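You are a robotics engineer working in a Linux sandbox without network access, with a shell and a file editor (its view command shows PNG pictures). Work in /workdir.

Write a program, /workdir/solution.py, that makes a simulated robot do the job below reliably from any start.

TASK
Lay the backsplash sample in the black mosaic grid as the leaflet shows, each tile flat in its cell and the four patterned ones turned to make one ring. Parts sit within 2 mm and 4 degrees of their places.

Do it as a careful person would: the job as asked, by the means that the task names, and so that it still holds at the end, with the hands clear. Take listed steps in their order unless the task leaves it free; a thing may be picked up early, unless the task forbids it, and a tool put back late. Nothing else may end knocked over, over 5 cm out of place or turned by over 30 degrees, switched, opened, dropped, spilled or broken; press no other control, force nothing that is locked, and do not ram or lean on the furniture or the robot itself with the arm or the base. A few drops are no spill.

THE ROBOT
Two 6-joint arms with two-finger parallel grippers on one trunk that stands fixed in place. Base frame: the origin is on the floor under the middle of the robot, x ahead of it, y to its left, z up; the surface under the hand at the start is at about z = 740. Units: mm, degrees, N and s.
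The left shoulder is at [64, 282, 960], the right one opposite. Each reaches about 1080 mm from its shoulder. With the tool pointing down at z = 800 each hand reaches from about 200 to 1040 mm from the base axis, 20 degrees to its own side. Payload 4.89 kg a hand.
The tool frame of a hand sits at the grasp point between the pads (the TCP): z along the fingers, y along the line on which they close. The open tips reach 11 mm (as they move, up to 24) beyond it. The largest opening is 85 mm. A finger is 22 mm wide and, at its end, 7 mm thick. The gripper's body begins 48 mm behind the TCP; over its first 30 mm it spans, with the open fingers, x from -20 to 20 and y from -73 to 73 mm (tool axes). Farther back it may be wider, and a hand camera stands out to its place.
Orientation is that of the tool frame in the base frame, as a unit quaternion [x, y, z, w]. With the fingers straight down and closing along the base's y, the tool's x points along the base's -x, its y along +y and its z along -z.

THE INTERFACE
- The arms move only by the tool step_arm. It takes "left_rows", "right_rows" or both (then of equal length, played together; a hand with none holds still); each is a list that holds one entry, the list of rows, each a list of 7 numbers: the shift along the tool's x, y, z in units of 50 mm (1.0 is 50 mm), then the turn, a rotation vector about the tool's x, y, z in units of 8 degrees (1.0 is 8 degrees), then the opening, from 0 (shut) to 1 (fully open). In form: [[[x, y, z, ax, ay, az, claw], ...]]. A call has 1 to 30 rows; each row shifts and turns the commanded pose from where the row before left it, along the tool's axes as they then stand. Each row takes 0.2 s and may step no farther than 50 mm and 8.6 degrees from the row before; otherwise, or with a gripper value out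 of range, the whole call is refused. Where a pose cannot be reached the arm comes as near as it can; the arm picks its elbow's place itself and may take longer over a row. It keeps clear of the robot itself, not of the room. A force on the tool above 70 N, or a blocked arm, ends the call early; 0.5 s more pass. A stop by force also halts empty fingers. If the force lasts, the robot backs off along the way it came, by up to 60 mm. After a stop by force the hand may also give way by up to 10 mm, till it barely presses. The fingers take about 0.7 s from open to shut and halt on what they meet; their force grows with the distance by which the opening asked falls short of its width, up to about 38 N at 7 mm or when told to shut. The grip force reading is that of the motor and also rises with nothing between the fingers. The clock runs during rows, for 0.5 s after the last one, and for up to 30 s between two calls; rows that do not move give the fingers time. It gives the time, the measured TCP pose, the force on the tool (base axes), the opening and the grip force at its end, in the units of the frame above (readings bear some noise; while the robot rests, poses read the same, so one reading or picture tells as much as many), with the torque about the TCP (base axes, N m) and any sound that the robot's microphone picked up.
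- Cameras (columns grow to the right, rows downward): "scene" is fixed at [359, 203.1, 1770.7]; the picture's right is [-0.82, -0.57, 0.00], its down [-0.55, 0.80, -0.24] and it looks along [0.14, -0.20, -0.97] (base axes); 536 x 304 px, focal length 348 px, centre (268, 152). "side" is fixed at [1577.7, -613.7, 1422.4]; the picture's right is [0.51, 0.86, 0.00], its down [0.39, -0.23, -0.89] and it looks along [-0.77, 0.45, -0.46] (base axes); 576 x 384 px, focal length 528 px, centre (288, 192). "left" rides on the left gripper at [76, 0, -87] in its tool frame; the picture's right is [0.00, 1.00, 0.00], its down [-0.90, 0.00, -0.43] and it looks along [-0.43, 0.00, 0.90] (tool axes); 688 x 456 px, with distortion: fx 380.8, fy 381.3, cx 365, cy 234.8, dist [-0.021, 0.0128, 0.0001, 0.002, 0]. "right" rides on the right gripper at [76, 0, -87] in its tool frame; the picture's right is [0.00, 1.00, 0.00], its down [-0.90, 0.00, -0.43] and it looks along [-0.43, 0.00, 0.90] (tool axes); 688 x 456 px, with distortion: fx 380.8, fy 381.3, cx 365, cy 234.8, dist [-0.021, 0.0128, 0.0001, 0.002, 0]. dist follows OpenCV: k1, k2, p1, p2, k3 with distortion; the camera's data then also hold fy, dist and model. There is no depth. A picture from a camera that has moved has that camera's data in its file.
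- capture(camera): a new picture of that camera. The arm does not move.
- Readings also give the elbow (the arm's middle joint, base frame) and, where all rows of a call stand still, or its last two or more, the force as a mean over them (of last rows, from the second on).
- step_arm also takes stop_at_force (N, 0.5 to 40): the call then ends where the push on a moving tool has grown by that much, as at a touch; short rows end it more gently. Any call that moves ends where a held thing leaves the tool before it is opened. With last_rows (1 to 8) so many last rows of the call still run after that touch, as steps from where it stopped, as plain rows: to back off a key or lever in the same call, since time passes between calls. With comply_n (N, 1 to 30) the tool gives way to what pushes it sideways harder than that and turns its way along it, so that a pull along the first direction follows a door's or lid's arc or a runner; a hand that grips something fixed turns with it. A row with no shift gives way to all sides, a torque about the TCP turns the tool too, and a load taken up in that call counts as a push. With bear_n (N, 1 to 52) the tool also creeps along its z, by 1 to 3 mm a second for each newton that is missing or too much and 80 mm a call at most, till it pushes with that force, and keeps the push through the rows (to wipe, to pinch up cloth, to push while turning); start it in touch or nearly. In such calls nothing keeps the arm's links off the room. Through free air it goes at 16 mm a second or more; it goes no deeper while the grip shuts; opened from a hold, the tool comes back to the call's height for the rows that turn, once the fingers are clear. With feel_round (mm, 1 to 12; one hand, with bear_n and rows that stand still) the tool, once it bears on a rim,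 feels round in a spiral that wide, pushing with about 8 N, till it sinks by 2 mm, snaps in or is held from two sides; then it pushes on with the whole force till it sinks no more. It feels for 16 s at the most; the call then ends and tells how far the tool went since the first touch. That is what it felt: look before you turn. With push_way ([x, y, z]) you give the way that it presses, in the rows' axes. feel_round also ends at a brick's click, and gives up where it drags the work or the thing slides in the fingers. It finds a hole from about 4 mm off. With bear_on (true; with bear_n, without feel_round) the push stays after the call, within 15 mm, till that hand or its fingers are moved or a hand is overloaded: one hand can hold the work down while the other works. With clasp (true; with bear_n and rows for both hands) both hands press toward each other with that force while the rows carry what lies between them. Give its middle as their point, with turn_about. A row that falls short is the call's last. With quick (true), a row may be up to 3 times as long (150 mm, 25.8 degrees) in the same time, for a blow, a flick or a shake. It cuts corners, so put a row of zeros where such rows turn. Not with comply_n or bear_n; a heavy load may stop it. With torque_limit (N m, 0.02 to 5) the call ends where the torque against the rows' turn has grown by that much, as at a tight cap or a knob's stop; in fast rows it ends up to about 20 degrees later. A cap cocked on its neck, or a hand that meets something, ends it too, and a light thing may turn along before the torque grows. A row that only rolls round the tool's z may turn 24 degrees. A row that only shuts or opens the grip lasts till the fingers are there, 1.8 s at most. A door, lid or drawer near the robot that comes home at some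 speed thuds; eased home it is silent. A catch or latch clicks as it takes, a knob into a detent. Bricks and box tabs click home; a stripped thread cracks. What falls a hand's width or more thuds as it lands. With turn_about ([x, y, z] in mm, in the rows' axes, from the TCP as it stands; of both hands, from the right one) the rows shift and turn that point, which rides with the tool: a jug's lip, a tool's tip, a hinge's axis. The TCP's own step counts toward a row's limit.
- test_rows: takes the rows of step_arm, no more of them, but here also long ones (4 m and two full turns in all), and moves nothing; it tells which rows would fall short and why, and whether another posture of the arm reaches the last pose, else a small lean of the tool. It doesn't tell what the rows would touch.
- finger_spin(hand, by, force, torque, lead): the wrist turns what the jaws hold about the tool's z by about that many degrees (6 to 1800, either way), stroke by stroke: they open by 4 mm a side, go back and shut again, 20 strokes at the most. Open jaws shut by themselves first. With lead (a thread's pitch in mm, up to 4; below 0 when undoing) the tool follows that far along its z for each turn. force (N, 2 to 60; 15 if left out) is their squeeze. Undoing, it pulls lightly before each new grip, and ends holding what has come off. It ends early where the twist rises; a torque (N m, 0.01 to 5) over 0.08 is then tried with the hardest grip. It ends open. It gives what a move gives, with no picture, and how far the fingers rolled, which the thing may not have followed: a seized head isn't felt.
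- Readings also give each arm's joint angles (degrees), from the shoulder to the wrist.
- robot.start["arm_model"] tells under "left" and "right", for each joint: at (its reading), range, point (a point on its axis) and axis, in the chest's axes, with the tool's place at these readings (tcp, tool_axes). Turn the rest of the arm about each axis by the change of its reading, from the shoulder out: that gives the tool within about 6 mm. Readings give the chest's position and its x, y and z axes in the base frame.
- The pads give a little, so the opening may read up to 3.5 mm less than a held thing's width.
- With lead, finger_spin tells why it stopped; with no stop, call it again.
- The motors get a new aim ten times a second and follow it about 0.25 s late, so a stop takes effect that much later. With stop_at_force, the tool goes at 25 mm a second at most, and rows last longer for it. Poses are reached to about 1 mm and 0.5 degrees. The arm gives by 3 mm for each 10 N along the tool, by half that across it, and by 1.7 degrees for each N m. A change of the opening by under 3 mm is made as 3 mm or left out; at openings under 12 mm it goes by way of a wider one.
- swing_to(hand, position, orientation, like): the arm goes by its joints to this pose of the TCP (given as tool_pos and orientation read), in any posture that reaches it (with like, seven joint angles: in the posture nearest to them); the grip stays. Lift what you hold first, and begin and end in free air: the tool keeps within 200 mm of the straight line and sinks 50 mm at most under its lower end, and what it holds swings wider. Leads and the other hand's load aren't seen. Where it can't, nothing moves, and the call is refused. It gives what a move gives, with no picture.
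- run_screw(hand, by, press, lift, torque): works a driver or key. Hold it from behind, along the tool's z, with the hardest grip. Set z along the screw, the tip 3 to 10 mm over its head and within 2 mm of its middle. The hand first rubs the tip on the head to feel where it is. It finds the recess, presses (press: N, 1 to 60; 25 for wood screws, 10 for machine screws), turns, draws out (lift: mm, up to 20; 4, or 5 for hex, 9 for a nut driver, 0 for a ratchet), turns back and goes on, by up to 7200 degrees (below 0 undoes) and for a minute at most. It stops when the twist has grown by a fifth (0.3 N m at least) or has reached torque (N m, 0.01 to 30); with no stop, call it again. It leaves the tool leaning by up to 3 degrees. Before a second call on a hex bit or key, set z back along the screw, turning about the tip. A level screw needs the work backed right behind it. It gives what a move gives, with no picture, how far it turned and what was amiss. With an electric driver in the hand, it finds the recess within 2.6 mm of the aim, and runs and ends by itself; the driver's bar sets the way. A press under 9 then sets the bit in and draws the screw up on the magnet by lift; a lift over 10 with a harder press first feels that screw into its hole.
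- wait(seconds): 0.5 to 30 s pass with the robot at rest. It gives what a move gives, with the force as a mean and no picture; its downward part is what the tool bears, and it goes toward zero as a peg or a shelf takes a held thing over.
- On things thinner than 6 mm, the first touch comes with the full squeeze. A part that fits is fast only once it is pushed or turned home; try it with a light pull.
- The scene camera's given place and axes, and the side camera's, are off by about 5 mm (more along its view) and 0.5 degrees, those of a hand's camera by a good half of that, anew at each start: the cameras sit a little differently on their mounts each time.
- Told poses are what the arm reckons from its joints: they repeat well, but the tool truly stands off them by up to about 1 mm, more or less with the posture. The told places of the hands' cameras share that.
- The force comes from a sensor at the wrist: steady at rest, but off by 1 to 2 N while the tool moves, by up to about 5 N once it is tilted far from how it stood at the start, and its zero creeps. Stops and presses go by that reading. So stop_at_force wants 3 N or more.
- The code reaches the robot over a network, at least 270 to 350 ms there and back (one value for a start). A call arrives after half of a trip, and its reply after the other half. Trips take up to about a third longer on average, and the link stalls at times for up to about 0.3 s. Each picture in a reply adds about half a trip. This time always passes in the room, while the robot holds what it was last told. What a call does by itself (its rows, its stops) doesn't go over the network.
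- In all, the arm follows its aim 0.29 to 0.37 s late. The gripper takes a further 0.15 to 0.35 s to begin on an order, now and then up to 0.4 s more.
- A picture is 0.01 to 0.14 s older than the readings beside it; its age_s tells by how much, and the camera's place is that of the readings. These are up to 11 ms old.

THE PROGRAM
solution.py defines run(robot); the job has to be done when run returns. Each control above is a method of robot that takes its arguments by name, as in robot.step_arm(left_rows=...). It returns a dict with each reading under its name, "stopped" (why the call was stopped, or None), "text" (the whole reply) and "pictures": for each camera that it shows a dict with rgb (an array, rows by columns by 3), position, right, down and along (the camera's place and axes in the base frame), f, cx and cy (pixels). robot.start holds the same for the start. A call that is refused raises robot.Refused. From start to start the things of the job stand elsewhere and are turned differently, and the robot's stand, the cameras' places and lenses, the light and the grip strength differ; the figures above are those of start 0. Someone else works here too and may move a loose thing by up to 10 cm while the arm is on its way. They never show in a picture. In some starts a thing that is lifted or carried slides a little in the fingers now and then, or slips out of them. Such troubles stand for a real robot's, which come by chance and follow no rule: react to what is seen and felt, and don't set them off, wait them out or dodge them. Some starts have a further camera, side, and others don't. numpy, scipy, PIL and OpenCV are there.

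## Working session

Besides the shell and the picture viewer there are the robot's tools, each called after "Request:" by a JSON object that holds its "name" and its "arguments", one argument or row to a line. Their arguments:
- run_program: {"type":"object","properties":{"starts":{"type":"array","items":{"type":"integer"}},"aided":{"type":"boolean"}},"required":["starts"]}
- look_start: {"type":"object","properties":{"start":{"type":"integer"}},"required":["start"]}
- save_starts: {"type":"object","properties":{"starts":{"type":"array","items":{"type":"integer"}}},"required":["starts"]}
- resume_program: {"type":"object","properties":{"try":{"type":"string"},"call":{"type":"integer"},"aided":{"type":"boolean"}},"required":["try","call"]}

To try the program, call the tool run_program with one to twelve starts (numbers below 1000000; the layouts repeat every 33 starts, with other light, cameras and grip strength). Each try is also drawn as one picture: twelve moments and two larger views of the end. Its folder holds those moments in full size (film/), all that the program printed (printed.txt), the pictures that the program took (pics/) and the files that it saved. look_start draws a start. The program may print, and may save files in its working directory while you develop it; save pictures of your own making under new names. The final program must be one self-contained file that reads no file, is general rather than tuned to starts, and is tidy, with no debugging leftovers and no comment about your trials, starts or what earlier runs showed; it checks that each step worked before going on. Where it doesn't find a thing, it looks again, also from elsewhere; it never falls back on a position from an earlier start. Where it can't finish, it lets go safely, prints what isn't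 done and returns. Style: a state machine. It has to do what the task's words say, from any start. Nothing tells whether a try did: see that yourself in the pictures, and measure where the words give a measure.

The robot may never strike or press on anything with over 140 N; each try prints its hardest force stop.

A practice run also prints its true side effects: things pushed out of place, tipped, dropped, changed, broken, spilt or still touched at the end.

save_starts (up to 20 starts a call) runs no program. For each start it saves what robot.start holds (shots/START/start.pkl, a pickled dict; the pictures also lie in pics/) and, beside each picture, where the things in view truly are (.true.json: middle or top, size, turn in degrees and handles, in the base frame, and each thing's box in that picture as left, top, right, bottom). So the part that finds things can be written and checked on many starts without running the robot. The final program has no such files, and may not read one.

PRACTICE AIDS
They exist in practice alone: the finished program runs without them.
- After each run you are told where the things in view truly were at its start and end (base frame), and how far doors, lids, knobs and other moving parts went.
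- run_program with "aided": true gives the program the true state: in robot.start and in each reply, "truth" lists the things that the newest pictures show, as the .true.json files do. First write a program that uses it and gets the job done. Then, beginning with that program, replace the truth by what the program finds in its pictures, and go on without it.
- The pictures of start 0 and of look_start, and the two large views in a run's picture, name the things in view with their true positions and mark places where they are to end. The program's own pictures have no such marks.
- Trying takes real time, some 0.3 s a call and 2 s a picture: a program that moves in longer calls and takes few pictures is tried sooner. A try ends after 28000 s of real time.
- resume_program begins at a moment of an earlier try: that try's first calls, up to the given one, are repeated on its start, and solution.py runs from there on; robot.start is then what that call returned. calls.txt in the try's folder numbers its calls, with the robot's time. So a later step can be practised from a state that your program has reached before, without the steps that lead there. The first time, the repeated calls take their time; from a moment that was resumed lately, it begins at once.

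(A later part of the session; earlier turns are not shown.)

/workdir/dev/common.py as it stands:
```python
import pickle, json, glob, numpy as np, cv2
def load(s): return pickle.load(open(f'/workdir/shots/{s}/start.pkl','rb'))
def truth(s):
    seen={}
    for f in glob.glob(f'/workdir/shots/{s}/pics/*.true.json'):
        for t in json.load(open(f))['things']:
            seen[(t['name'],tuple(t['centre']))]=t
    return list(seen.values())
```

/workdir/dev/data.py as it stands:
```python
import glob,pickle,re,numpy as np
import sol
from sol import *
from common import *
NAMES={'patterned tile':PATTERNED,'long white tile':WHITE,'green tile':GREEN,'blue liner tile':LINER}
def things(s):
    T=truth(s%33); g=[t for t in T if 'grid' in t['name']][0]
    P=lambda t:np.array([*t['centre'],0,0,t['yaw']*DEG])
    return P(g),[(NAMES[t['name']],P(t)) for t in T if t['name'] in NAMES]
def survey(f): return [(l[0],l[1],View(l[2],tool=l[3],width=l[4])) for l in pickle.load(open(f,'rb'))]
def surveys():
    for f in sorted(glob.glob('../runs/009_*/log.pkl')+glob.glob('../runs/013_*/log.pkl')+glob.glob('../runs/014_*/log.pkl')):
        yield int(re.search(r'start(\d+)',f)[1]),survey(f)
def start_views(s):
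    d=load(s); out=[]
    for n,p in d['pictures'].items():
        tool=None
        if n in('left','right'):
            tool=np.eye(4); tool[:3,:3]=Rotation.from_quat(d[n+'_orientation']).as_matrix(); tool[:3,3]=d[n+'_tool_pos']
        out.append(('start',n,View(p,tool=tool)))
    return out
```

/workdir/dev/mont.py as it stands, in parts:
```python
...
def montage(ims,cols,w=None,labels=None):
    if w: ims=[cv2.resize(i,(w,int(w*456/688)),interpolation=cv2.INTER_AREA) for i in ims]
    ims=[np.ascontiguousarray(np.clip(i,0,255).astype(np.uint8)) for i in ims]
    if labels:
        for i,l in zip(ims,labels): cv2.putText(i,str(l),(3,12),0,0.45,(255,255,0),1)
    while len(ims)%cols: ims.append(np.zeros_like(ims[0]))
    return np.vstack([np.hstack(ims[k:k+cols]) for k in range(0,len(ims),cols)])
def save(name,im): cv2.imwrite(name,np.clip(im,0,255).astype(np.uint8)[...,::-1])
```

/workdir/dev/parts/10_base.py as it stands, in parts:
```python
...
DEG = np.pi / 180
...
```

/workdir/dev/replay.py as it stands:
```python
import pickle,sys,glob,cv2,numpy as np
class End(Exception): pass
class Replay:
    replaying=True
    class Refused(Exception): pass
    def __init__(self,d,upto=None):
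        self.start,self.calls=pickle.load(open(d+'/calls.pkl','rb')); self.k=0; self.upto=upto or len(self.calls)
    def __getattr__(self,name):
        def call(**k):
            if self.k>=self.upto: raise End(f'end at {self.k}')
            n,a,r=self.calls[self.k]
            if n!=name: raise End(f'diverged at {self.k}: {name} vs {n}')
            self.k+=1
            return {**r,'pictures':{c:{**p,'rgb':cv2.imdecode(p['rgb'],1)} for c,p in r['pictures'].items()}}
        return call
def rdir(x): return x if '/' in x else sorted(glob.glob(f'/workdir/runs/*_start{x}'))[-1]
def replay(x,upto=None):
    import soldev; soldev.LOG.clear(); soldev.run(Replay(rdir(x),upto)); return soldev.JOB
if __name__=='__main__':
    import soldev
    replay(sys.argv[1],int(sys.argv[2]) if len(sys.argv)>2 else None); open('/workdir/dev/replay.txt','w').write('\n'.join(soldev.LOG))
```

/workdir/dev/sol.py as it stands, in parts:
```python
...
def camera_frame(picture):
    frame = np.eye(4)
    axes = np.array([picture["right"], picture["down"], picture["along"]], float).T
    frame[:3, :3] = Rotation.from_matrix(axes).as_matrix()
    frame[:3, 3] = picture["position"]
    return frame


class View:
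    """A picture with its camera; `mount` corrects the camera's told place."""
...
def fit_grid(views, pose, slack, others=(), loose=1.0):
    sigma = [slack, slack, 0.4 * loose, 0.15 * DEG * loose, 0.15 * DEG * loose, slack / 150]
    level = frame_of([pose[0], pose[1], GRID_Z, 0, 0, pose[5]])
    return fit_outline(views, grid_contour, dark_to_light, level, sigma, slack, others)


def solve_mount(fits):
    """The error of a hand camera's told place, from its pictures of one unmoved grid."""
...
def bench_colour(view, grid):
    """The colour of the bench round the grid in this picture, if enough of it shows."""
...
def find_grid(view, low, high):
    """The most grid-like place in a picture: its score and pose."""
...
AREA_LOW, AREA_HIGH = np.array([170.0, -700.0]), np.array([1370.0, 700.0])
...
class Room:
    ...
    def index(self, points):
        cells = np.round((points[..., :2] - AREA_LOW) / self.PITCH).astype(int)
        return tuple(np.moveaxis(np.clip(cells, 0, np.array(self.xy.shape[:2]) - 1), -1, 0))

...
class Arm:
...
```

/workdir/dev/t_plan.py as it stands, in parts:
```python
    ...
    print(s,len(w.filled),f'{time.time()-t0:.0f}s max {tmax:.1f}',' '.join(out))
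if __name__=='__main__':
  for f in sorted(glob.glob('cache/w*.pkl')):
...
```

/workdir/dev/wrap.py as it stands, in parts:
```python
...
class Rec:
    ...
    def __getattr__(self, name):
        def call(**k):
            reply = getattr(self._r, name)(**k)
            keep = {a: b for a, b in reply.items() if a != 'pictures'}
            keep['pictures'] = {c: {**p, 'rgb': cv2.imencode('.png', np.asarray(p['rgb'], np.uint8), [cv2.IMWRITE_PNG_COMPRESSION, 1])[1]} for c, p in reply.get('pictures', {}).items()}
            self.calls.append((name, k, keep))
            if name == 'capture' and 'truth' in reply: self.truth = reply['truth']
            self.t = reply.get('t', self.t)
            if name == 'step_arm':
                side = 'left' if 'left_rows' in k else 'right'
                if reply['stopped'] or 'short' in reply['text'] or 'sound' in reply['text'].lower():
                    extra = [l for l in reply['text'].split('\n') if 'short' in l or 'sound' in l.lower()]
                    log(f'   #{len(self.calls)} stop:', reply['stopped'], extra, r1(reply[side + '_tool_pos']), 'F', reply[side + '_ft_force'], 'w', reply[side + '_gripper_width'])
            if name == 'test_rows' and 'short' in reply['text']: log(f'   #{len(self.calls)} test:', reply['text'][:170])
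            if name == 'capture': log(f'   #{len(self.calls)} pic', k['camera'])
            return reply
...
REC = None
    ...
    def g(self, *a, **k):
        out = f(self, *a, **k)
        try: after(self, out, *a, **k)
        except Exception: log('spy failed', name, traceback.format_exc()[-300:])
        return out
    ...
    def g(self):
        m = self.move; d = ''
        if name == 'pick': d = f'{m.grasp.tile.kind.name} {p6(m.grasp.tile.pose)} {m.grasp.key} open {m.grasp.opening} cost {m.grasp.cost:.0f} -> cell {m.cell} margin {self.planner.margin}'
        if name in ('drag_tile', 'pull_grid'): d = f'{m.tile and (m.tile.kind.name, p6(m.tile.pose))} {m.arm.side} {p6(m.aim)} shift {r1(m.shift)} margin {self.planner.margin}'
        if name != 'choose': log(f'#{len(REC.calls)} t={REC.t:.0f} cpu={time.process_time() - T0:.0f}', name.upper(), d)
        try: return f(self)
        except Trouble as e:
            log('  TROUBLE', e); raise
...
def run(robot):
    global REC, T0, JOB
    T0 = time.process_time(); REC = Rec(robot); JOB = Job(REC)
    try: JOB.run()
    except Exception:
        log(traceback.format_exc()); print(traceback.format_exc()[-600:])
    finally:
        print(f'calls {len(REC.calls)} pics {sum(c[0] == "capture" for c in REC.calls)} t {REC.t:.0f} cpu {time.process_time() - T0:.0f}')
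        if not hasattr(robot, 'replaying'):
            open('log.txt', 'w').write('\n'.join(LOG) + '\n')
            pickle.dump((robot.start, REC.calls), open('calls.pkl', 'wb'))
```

View /workdir/runs/013_start0/film.png

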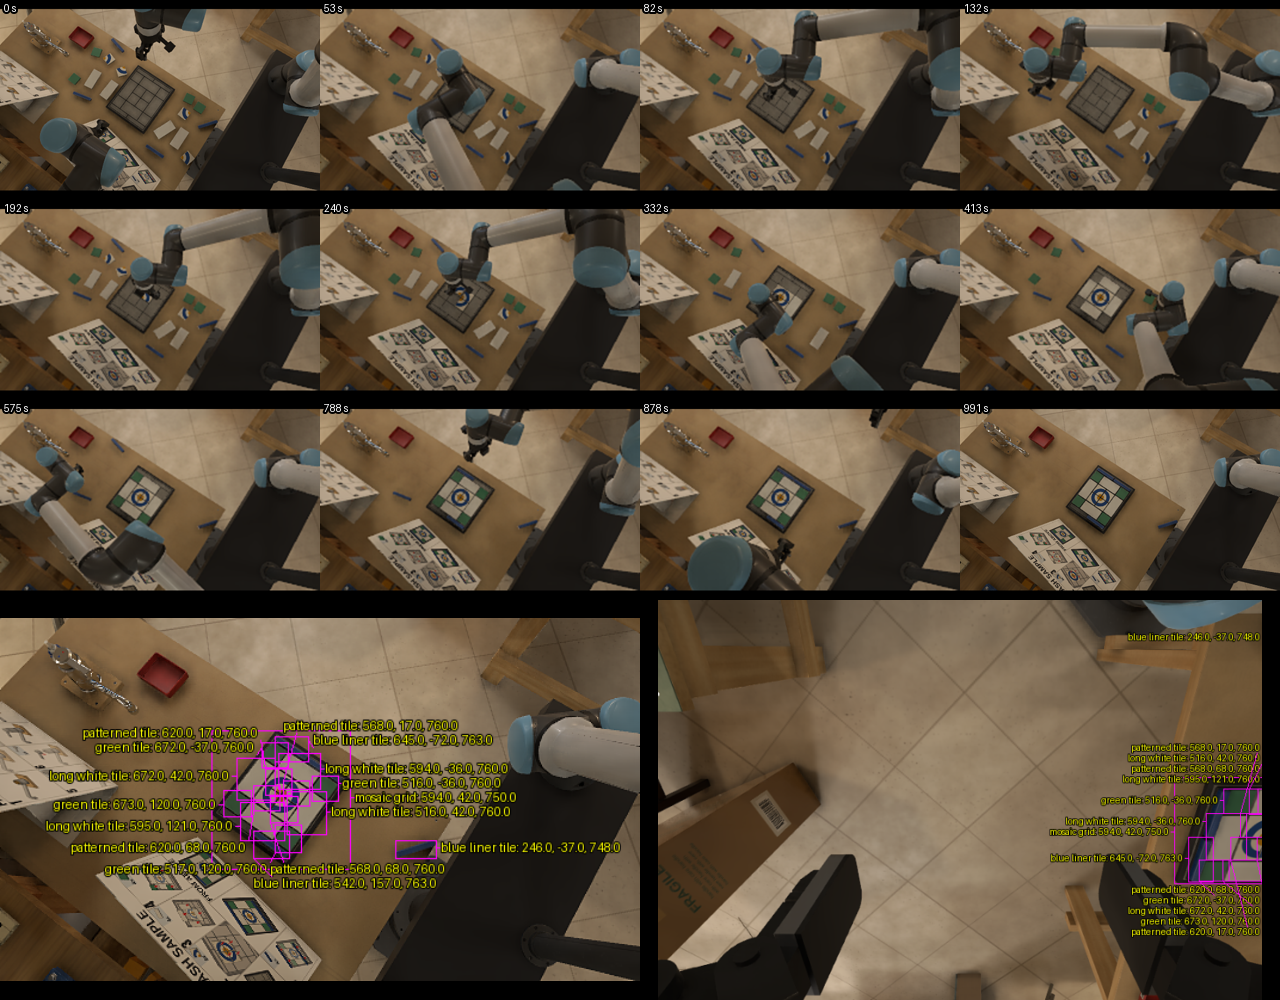

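```bash
cd /workdir/runs/013_start0; ls -la . | head -20; ls pics | wc -l; du -sh .; cat printed.txt
```

```text
total 1632
drwxr-xr-x  4 agent agent    4096 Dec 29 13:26 .
drwxr-xr-x 26 agent agent    4096 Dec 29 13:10 ..
-rw-r--r--  1 agent agent   11074 Jan  1  1970 calls.txt
drwxr-xr-x  2 agent agent    4096 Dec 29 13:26 film
-rw-r--r--  1 agent agent 1530447 Jan  1  1970 film.png
drwxr-xr-x  2 agent agent   12288 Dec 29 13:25 pics
-rw-r--r--  1 agent agent     248 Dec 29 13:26 printed.txt
-rw-r--r--  1 agent agent   95317 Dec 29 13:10 solution.py
276
54M	.
carry: the blue liner tile can't be brought to its place
choose: no way to lay a blue liner tile
choose: no way to lay a blue liner tile
survey: the grid does not show
Not done: cells without their tile: blue liner
calls 537 pics 134 t 991 cpu 180
```

```bash
cd /workdir/runs/013_start0; ls pics | head -12; ls pics | tail -4; cat pics/$(ls pics | grep json | sed -n 20p) | head -c 600; echo; grep -n capture calls.txt | head -3; awk '{print $4}' calls.txt | sort | uniq -c; ls -la ../009_start33 | head
```

```text
000_left.json
000_left.png
000_right.json
000_right.png
000_scene.json
000_scene.png
000_side.json
000_side.png
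003_left.json
003_left.png
004_right.json
004_right.png
586_left.json
586_left.png
587_right.json
587_right.png
{"position": [603.0, -28.7, 959.5], "right": [-0.994, -0.1099, -0.0006], "down": [-0.0995, 0.8972, 0.4303], "along": [-0.0468, 0.4278, -0.9027], "f": 380.8, "cx": 365.0, "cy": 234.8, "fy": 381.3, "dist": [-0.021, 0.0128, 0.0001, 0.002, 0], "model": "radial", "age_s": 0.023}
3:3 4.4 s capture
4:4 4.9 s capture
6:6 7.0 s capture
    134 capture
    308 step_arm
     95 test_rows
total 15700
drwxr-xr-x  4 agent agent     4096 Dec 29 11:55 .
drwxr-xr-x 26 agent agent     4096 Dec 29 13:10 ..
-rw-r--r--  1 agent agent      538 Jan  1  1970 calls.txt
drwxr-xr-x  2 agent agent     4096 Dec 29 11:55 film
-rw-r--r--  1 agent agent  1409075 Jan  1  1970 film.png
-rw-r--r--  1 agent agent 14616949 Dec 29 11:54 log.pkl
drwxr-xr-x  2 agent agent     4096 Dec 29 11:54 pics
-rw-r--r--  1 agent agent        0 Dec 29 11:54 printed.txt
-rw-r--r--  1 agent agent    22557 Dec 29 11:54 solution.py
```

```bash
cd /workdir/dev; python3 - <<'E'
p='wrap.py'; s=open(p).read()
s=s.replace("""{c: {**p, 'rgb': cv2.imencode('.png', np.asarray(p['rgb'], np.uint8), [cv2.IMWRITE_PNG_COMPRESSION, 1])[1]} for c, p in reply.get('pictures', {}).items()}""","""{c: {**p, 'rgb': None} for c, p in reply.get('pictures', {}).items()}""")
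s=s.replace("pickle.dump((robot.start, REC.calls)","pickle.dump(({**robot.start, 'pictures': {c: {**p, 'rgb': None} for c, p in robot.start['pictures'].items()}}, REC.calls)")
open(p,'w').write(s)
p='replay.py'; s=open(p).read()
s=s.replace("self.k=0; self.upto","self.k=0; self.files=iter(pics(d)); self.upto")
s=s.replace("cv2.imdecode(p['rgb'],1)","cv2.imread(next(self.files))[...,::-1].copy()")
s=s.replace("class Replay:","def pics(d): return sorted([f for f in glob.glob(d+'/pics/*.png') if not f.split('/')[-1].startswith('000_')],key=lambda f:int(f.split('/')[-1].split('_')[0]))\nclass Replay:")
open(p,'w').write(s)
E
cat > show.py <<'E'
# show.py run first last [cols w]: montage of the k-th captures (by order); or with 'c' prefix by call numbers
import sys; from replay import *; from mont import *
d=rdir(sys.argv[1]); F=pics(d)
calls=[int(l.split()[0]) for l in open(d+'/calls.txt') if l.split()[-1]=='capture']
sel=[]
for a in sys.argv[2].split(','):
    lo,hi=(a.split('-')+[a])[:2]; sel+=[(c,f) for c,f in zip(calls,F) if int(lo)<=c<=int(hi)]
cols=int(sys.argv[3]) if len(sys.argv)>3 else 4; w=int(sys.argv[4]) if len(sys.argv)>4 else 344
save('/workdir/dev/o.png',montage([cv2.imread(f)[...,::-1] for c,f in sel],cols,w,[f"{c} {f.split('_')[-1][0]}" for c,f in sel])); print(len(sel))
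E
python3 show.py 0 370-500 6 260
```

```text
30
```

View /workdir/dev/o.png

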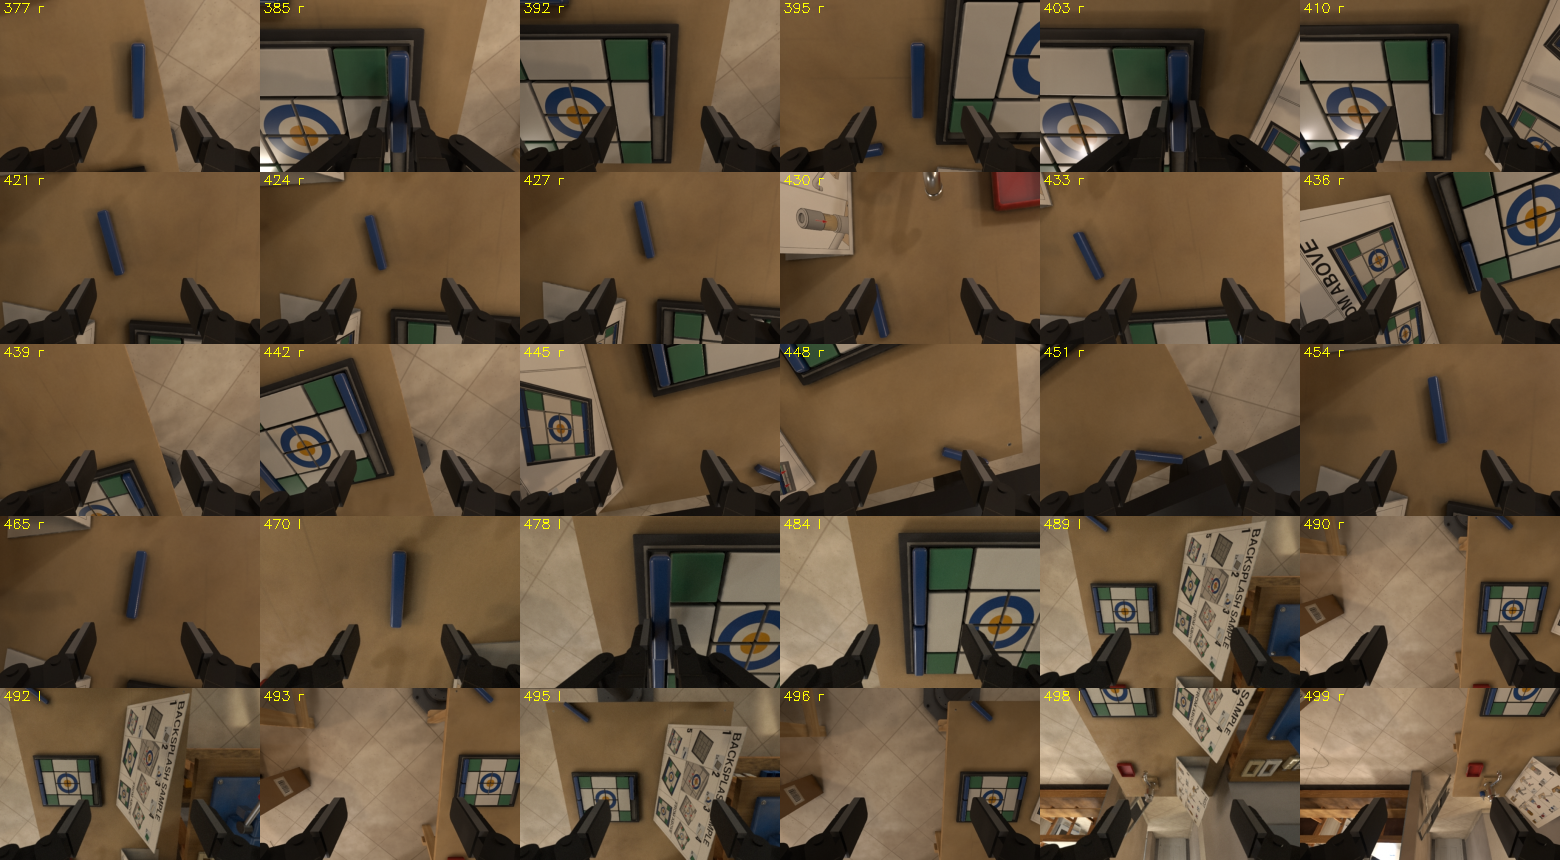

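```bash
cd /workdir/runs/013_start0; awk '{printf "%s:%s:%s ", $1,$2,substr($4,1,1)}' calls.txt | cut -d' ' -f1-150; echo; awk '{printf "%s:%s:%s ", $1,$2,substr($4,1,1)}' calls.txt | cut -d' ' -f370-490; ls pics | grep png | tr '\n' ' ' | sed 's/.png//g; s/_left/l/g; s/_right/r/g'; cd ../../dev; python3 show.py 0 20-125 6 260
```

```text
1:1.7:s 2:4.1:s 3:4.4:c 4:4.9:c 5:6.6:s 6:7.0:c 7:7.4:c 8:9.4:s 9:9.8:c 10:10.2:c 11:21.8:s 12:22.1:c 13:22.6:c 14:24.4:s 15:24.7:c 16:25.3:c 17:27.2:s 18:27.6:c 19:28.1:c 20:40.4:s 21:48.0:t 22:52.0:s 23:52.4:c 24:53.1:t 25:56.7:s 26:57.0:c 27:57.7:t 28:61.6:s 29:62.0:c 30:62.8:t 31:69.8:s 32:72.1:s 33:72.4:c 34:73.2:t 35:77.3:s 36:77.7:t 37:82.1:s 38:82.3:c 39:83.1:t 40:86.7:s 41:87.0:c 42:87.8:t 43:93.5:s 44:93.9:c 45:94.7:t 46:98.3:s 47:98.6:c 48:118.0:t 49:120.6:s 50:121.0:c 51:122.1:t 52:125.3:s 53:125.7:c 54:127.3:t 55:130.5:s 56:130.9:c 57:132.0:t 58:134.8:s 59:135.1:c 60:136.4:t 61:139.2:s 62:139.6:c 63:141.1:t 64:144.5:s 65:144.8:c 66:146.2:t 67:149.2:s 68:149.5:c 69:150.8:t 70:154.1:s 71:154.5:c 72:155.6:t 73:159.6:s 74:159.9:c 75:162.2:t 76:166.5:s 77:166.8:c 78:169.0:s 79:170.5:s 80:172.7:s 81:175.5:s 82:177.5:s 83:177.8:t 84:182.0:s 85:182.3:c 86:183.9:s 87:185.9:s 88:187.9:s 89:189.2:s 90:191.1:s 91:191.4:c 92:192.3:t 93:194.5:s 94:194.9:c 95:197.0:s 96:198.3:s 97:200.6:s 98:202.8:s 99:204.8:s 100:205.1:t 101:208.1:s 102:208.4:c 103:210.1:s 104:212.1:s 105:214.1:s 106:215.4:s 107:217.2:s 108:217.5:c 109:218.3:t 110:224.5:s 111:224.9:c 112:227.1:s 113:228.5:s 114:230.6:s 115:233.2:s 116:235.4:s 117:235.8:t 118:239.8:s 119:240.1:c 120:241.9:s 121:243.7:s 122:245.7:s 123:247.1:s 124:248.9:s 125:249.2:c 126:249.9:t 127:254.4:s 128:254.8:t 129:259.2:s 130:259.5:c 131:261.6:s 132:263.0:s 133:265.0:s 134:267.2:s 135:269.2:s 136:269.6:t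 137:273.0:s 138:273.3:c 139:274.9:s 140:276.4:s 141:278.4:s 142:279.8:s 143:281.6:s 144:281.9:c 145:282.7:t 146:284.7:s 147:285.0:c 148:287.3:s 149:288.8:s 150:291.0:s

370:671.3:s 371:673.2:s 372:674.6:s 373:676.4:s 374:676.9:t 375:683.8:s 376:685.6:s 377:686.0:c 378:688.9:s 379:690.2:s 380:692.4:s 381:694.4:s 382:696.4:s 383:696.8:t 384:700.0:s 385:700.2:c 386:701.9:s 387:703.5:s 388:705.5:s 389:707.5:s 390:708.9:s 391:711.3:s 392:711.6:c 393:712.3:t 394:716.0:s 395:716.4:c 396:719.4:s 397:720.8:s 398:722.8:s 399:725.0:s 400:726.9:s 401:727.2:t 402:730.9:s 403:731.2:c 404:732.9:s 405:734.5:s 406:736.5:s 407:738.4:s 408:739.8:s 409:741.6:s 410:742.0:c 411:743.7:t 412:747.9:s 413:749.6:s 414:750.9:s 415:752.9:s 416:754.4:s 417:757.2:s 418:759.0:s 419:759.4:t 420:763.6:s 421:763.9:c 422:765.1:t 423:766.5:s 424:766.8:c 425:767.9:t 426:769.3:s 427:769.6:c 428:770.8:t 429:772.6:s 430:772.9:c 431:774.0:t 432:775.7:s 433:776.1:c 434:777.1:t 435:779.7:s 436:780.0:c 437:781.3:t 438:784.3:s 439:784.6:c 440:785.8:t 441:788.0:s 442:788.3:c 443:789.5:t 444:792.3:s 445:792.6:c 446:794.1:t 447:796.1:s 448:796.4:c 449:797.4:t 450:799.7:s 451:800.1:c 452:802.4:t 453:806.2:s 454:806.5:c 455:808.8:t 456:811.5:s 457:813.0:s 458:814.4:s 459:816.5:s 460:818.1:s 461:820.7:s 462:822.5:s 463:822.9:t 464:825.7:s 465:826.1:c 466:827.0:t 467:833.6:s 468:834.0:t 469:838.8:s 470:839.1:c 471:841.3:s 472:842.7:s 473:844.7:s 474:846.8:s 475:848.8:s 476:849.2:t 477:853.6:s 478:853.9:c 479:855.5:s 480:857.6:s 481:859.6:s 482:860.9:s 483:863.4:s 484:863.8:c 485:864.4:t 486:868.9:s 487:870.4:s 488:873.0:s 489:873.4:c 490:873.9:c
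000l 000r 000_scene 000_side 003l 004r 007l 008r 010l 011r 014l 015r 017l 018r 021l 022r 028l 032l 036l 041l 047r 051r 056r 059r 064r 068r 071r 075r 079r 082r 086r 089r 093r 096r 106r 112r 116r 125r 132r 135r 145r 151r 157l 166l 172l 176l 184l 191l 194l 203l 210l 213l 222l 228l 232l 240l 247l 251l 260l 266l 270l 278l 285l 296l 302r 310r 313r 317r 320r 323r 329r 343l 346l 355l 361l 366r 375r 378r 381r 384r 387r 391r 394r 397r 400r 403r 406r 409r 412r 422r 430r 438r 441r 449r 456r 468r 471r 474r 477r 480r 483r 486r 490r 493r 496r 499r 502r 513r 519l 527l 533l 538l 539r 541l 542r 545l 546r 548l 549r 551l 552r 554l 555r 560l 563l 566l 571l 572r 574l 575r 577l 578r 580l 581r 583l 584r 586l 587r 26
```

View /workdir/dev/o.png

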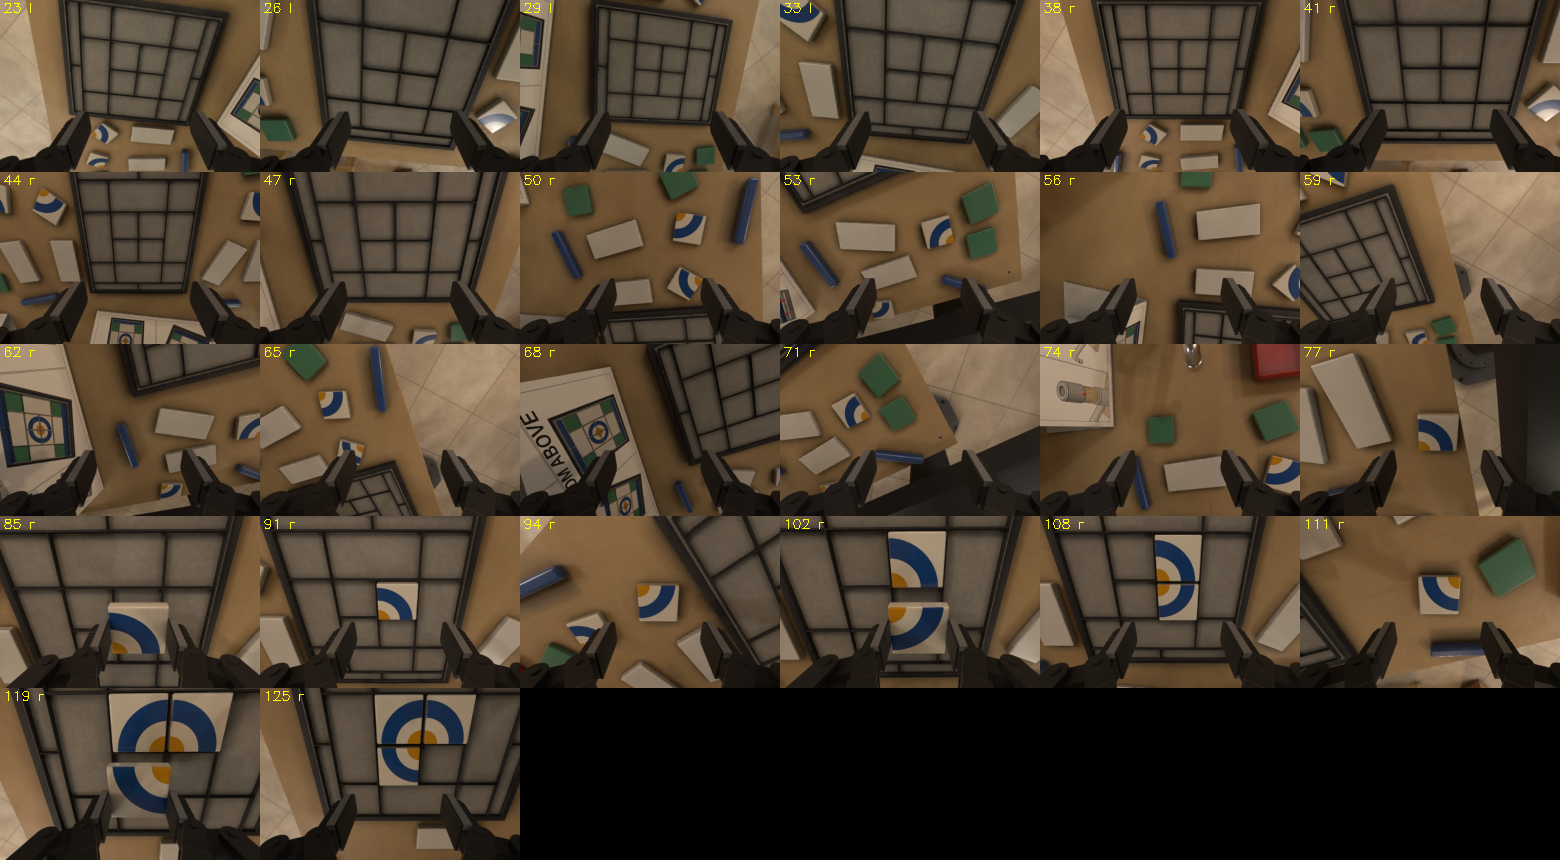

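```bash
cd /workdir/dev; python3 show.py 0 268-372 6 260
```

```text
24
```

View /workdir/dev/o.png

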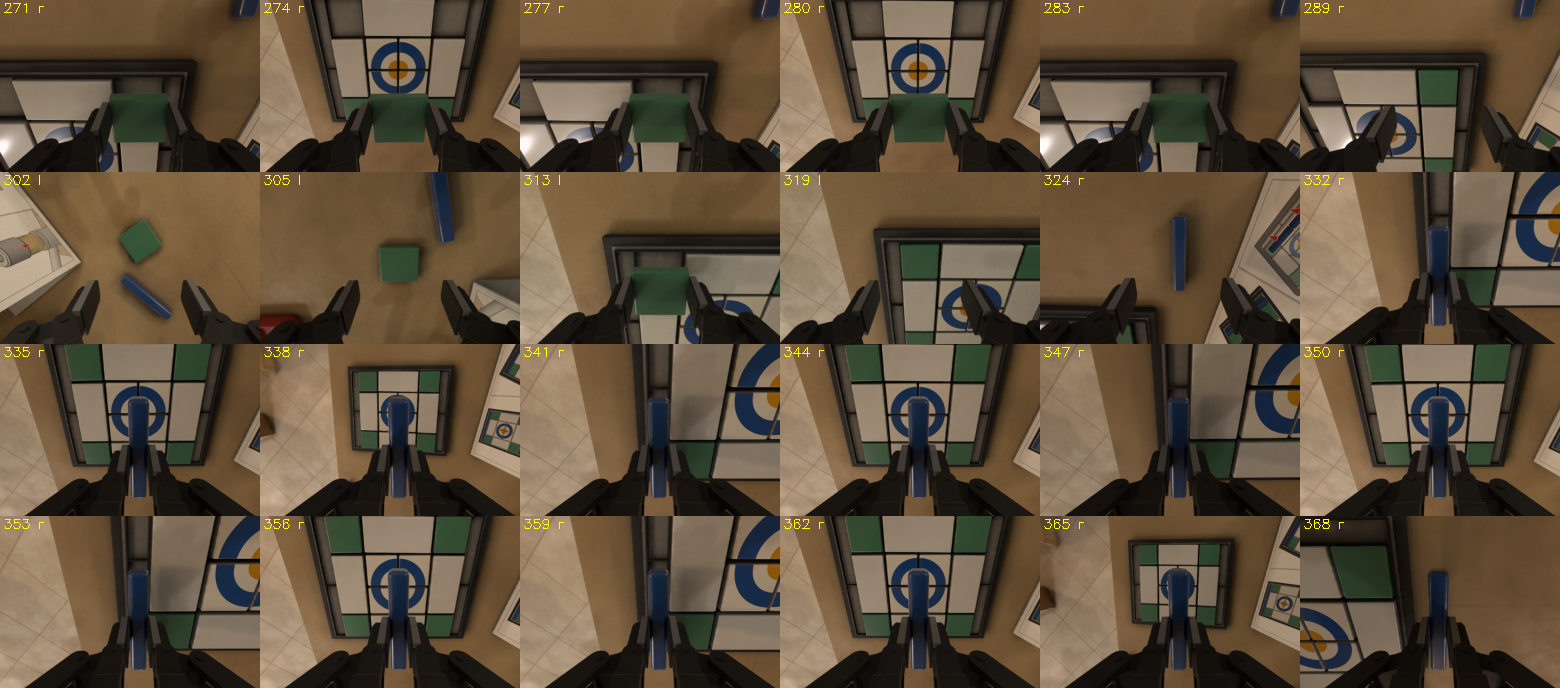

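```bash
cd /workdir/dev; cat > ds0.py <<'E'
from data import *; from replay import pics; from mont import *; import json
d='/workdir/runs/013_start0'; F=pics(d)
calls=[int(l.split()[0]) for l in open(d+'/calls.txt') if l.split()[-1]=='capture']
class R: pass
r=R(); r.start=load(0); A={s:Arm(r,s,dict(r.start)) for s in ('left','right')}
G=np.array([594,42,750,0,0,0.])
def view(c,width=72):
    f=F[calls.index(c)]; p=json.load(open(f[:-4]+'.json')); p['rgb']=cv2.imread(f)[...,::-1].copy(); a=A[f.split('_')[-1][:-4]]
    return View(p,a.mount,camera_frame(p)@np.linalg.inv(a.lens),width,a.bench)
for s,cs in (('left',(23,26,29,33)),('right',(38,41,44,47))):
    fits=[fit_grid([view(c,85)],G,11,(),8) for c in cs]; m,g,miss=solve_mount(fits); A[s].mount=m; A[s].bench=bench_colour(fits[0].edges[0].view,G)
    if __name__=='__main__': print(s,np.r_[m[:3],m[3:]/DEG].round(2),g.round(2),g[5]/DEG,miss,[round(f.share,2) for f in fits])
def filled(v):
    out=set()
    return out
if __name__=='__main__':
    for c in calls[-12::3]+[274,335,338,442]:
        sc,p=find_grid(view(c),AREA_LOW,AREA_HIGH); print(c,round(sc,2),p[:2],round(p[5]/DEG))
    ims=[view(c).rgb*1.5 for c in (271,332,392,484)]; save('o.png',montage(ims,2))
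E
python3 ds0.py
```

```text
left [-1.02 -0.28  0.39 -0.1  -0.34  0.12] [594.66  41.86 750.     0.    -0.    -0.  ] -0.2584299580900205 0.3032938785891312 [0.94, 0.94, 0.92, 0.91]
right [-0.81  2.17  4.81  0.17  0.05  0.06] [593.47  42.44 750.    -0.    -0.    -0.  ] -0.04128382378454842 0.23792221756437001 [0.93, 0.95, 0.94, 0.89]
520 0.61 [598.  40.] 0
524 0.53 [594.  32.] 0
529 0.37 [602.  40.] 0
533 0.31 [1126.  128.] 90
274 0.56 [594.  44.] 0
335 0.52 [594.  44.] 0
338 0.93 [594.  44.] 0
442 0.6 [590.  40.] 0
```

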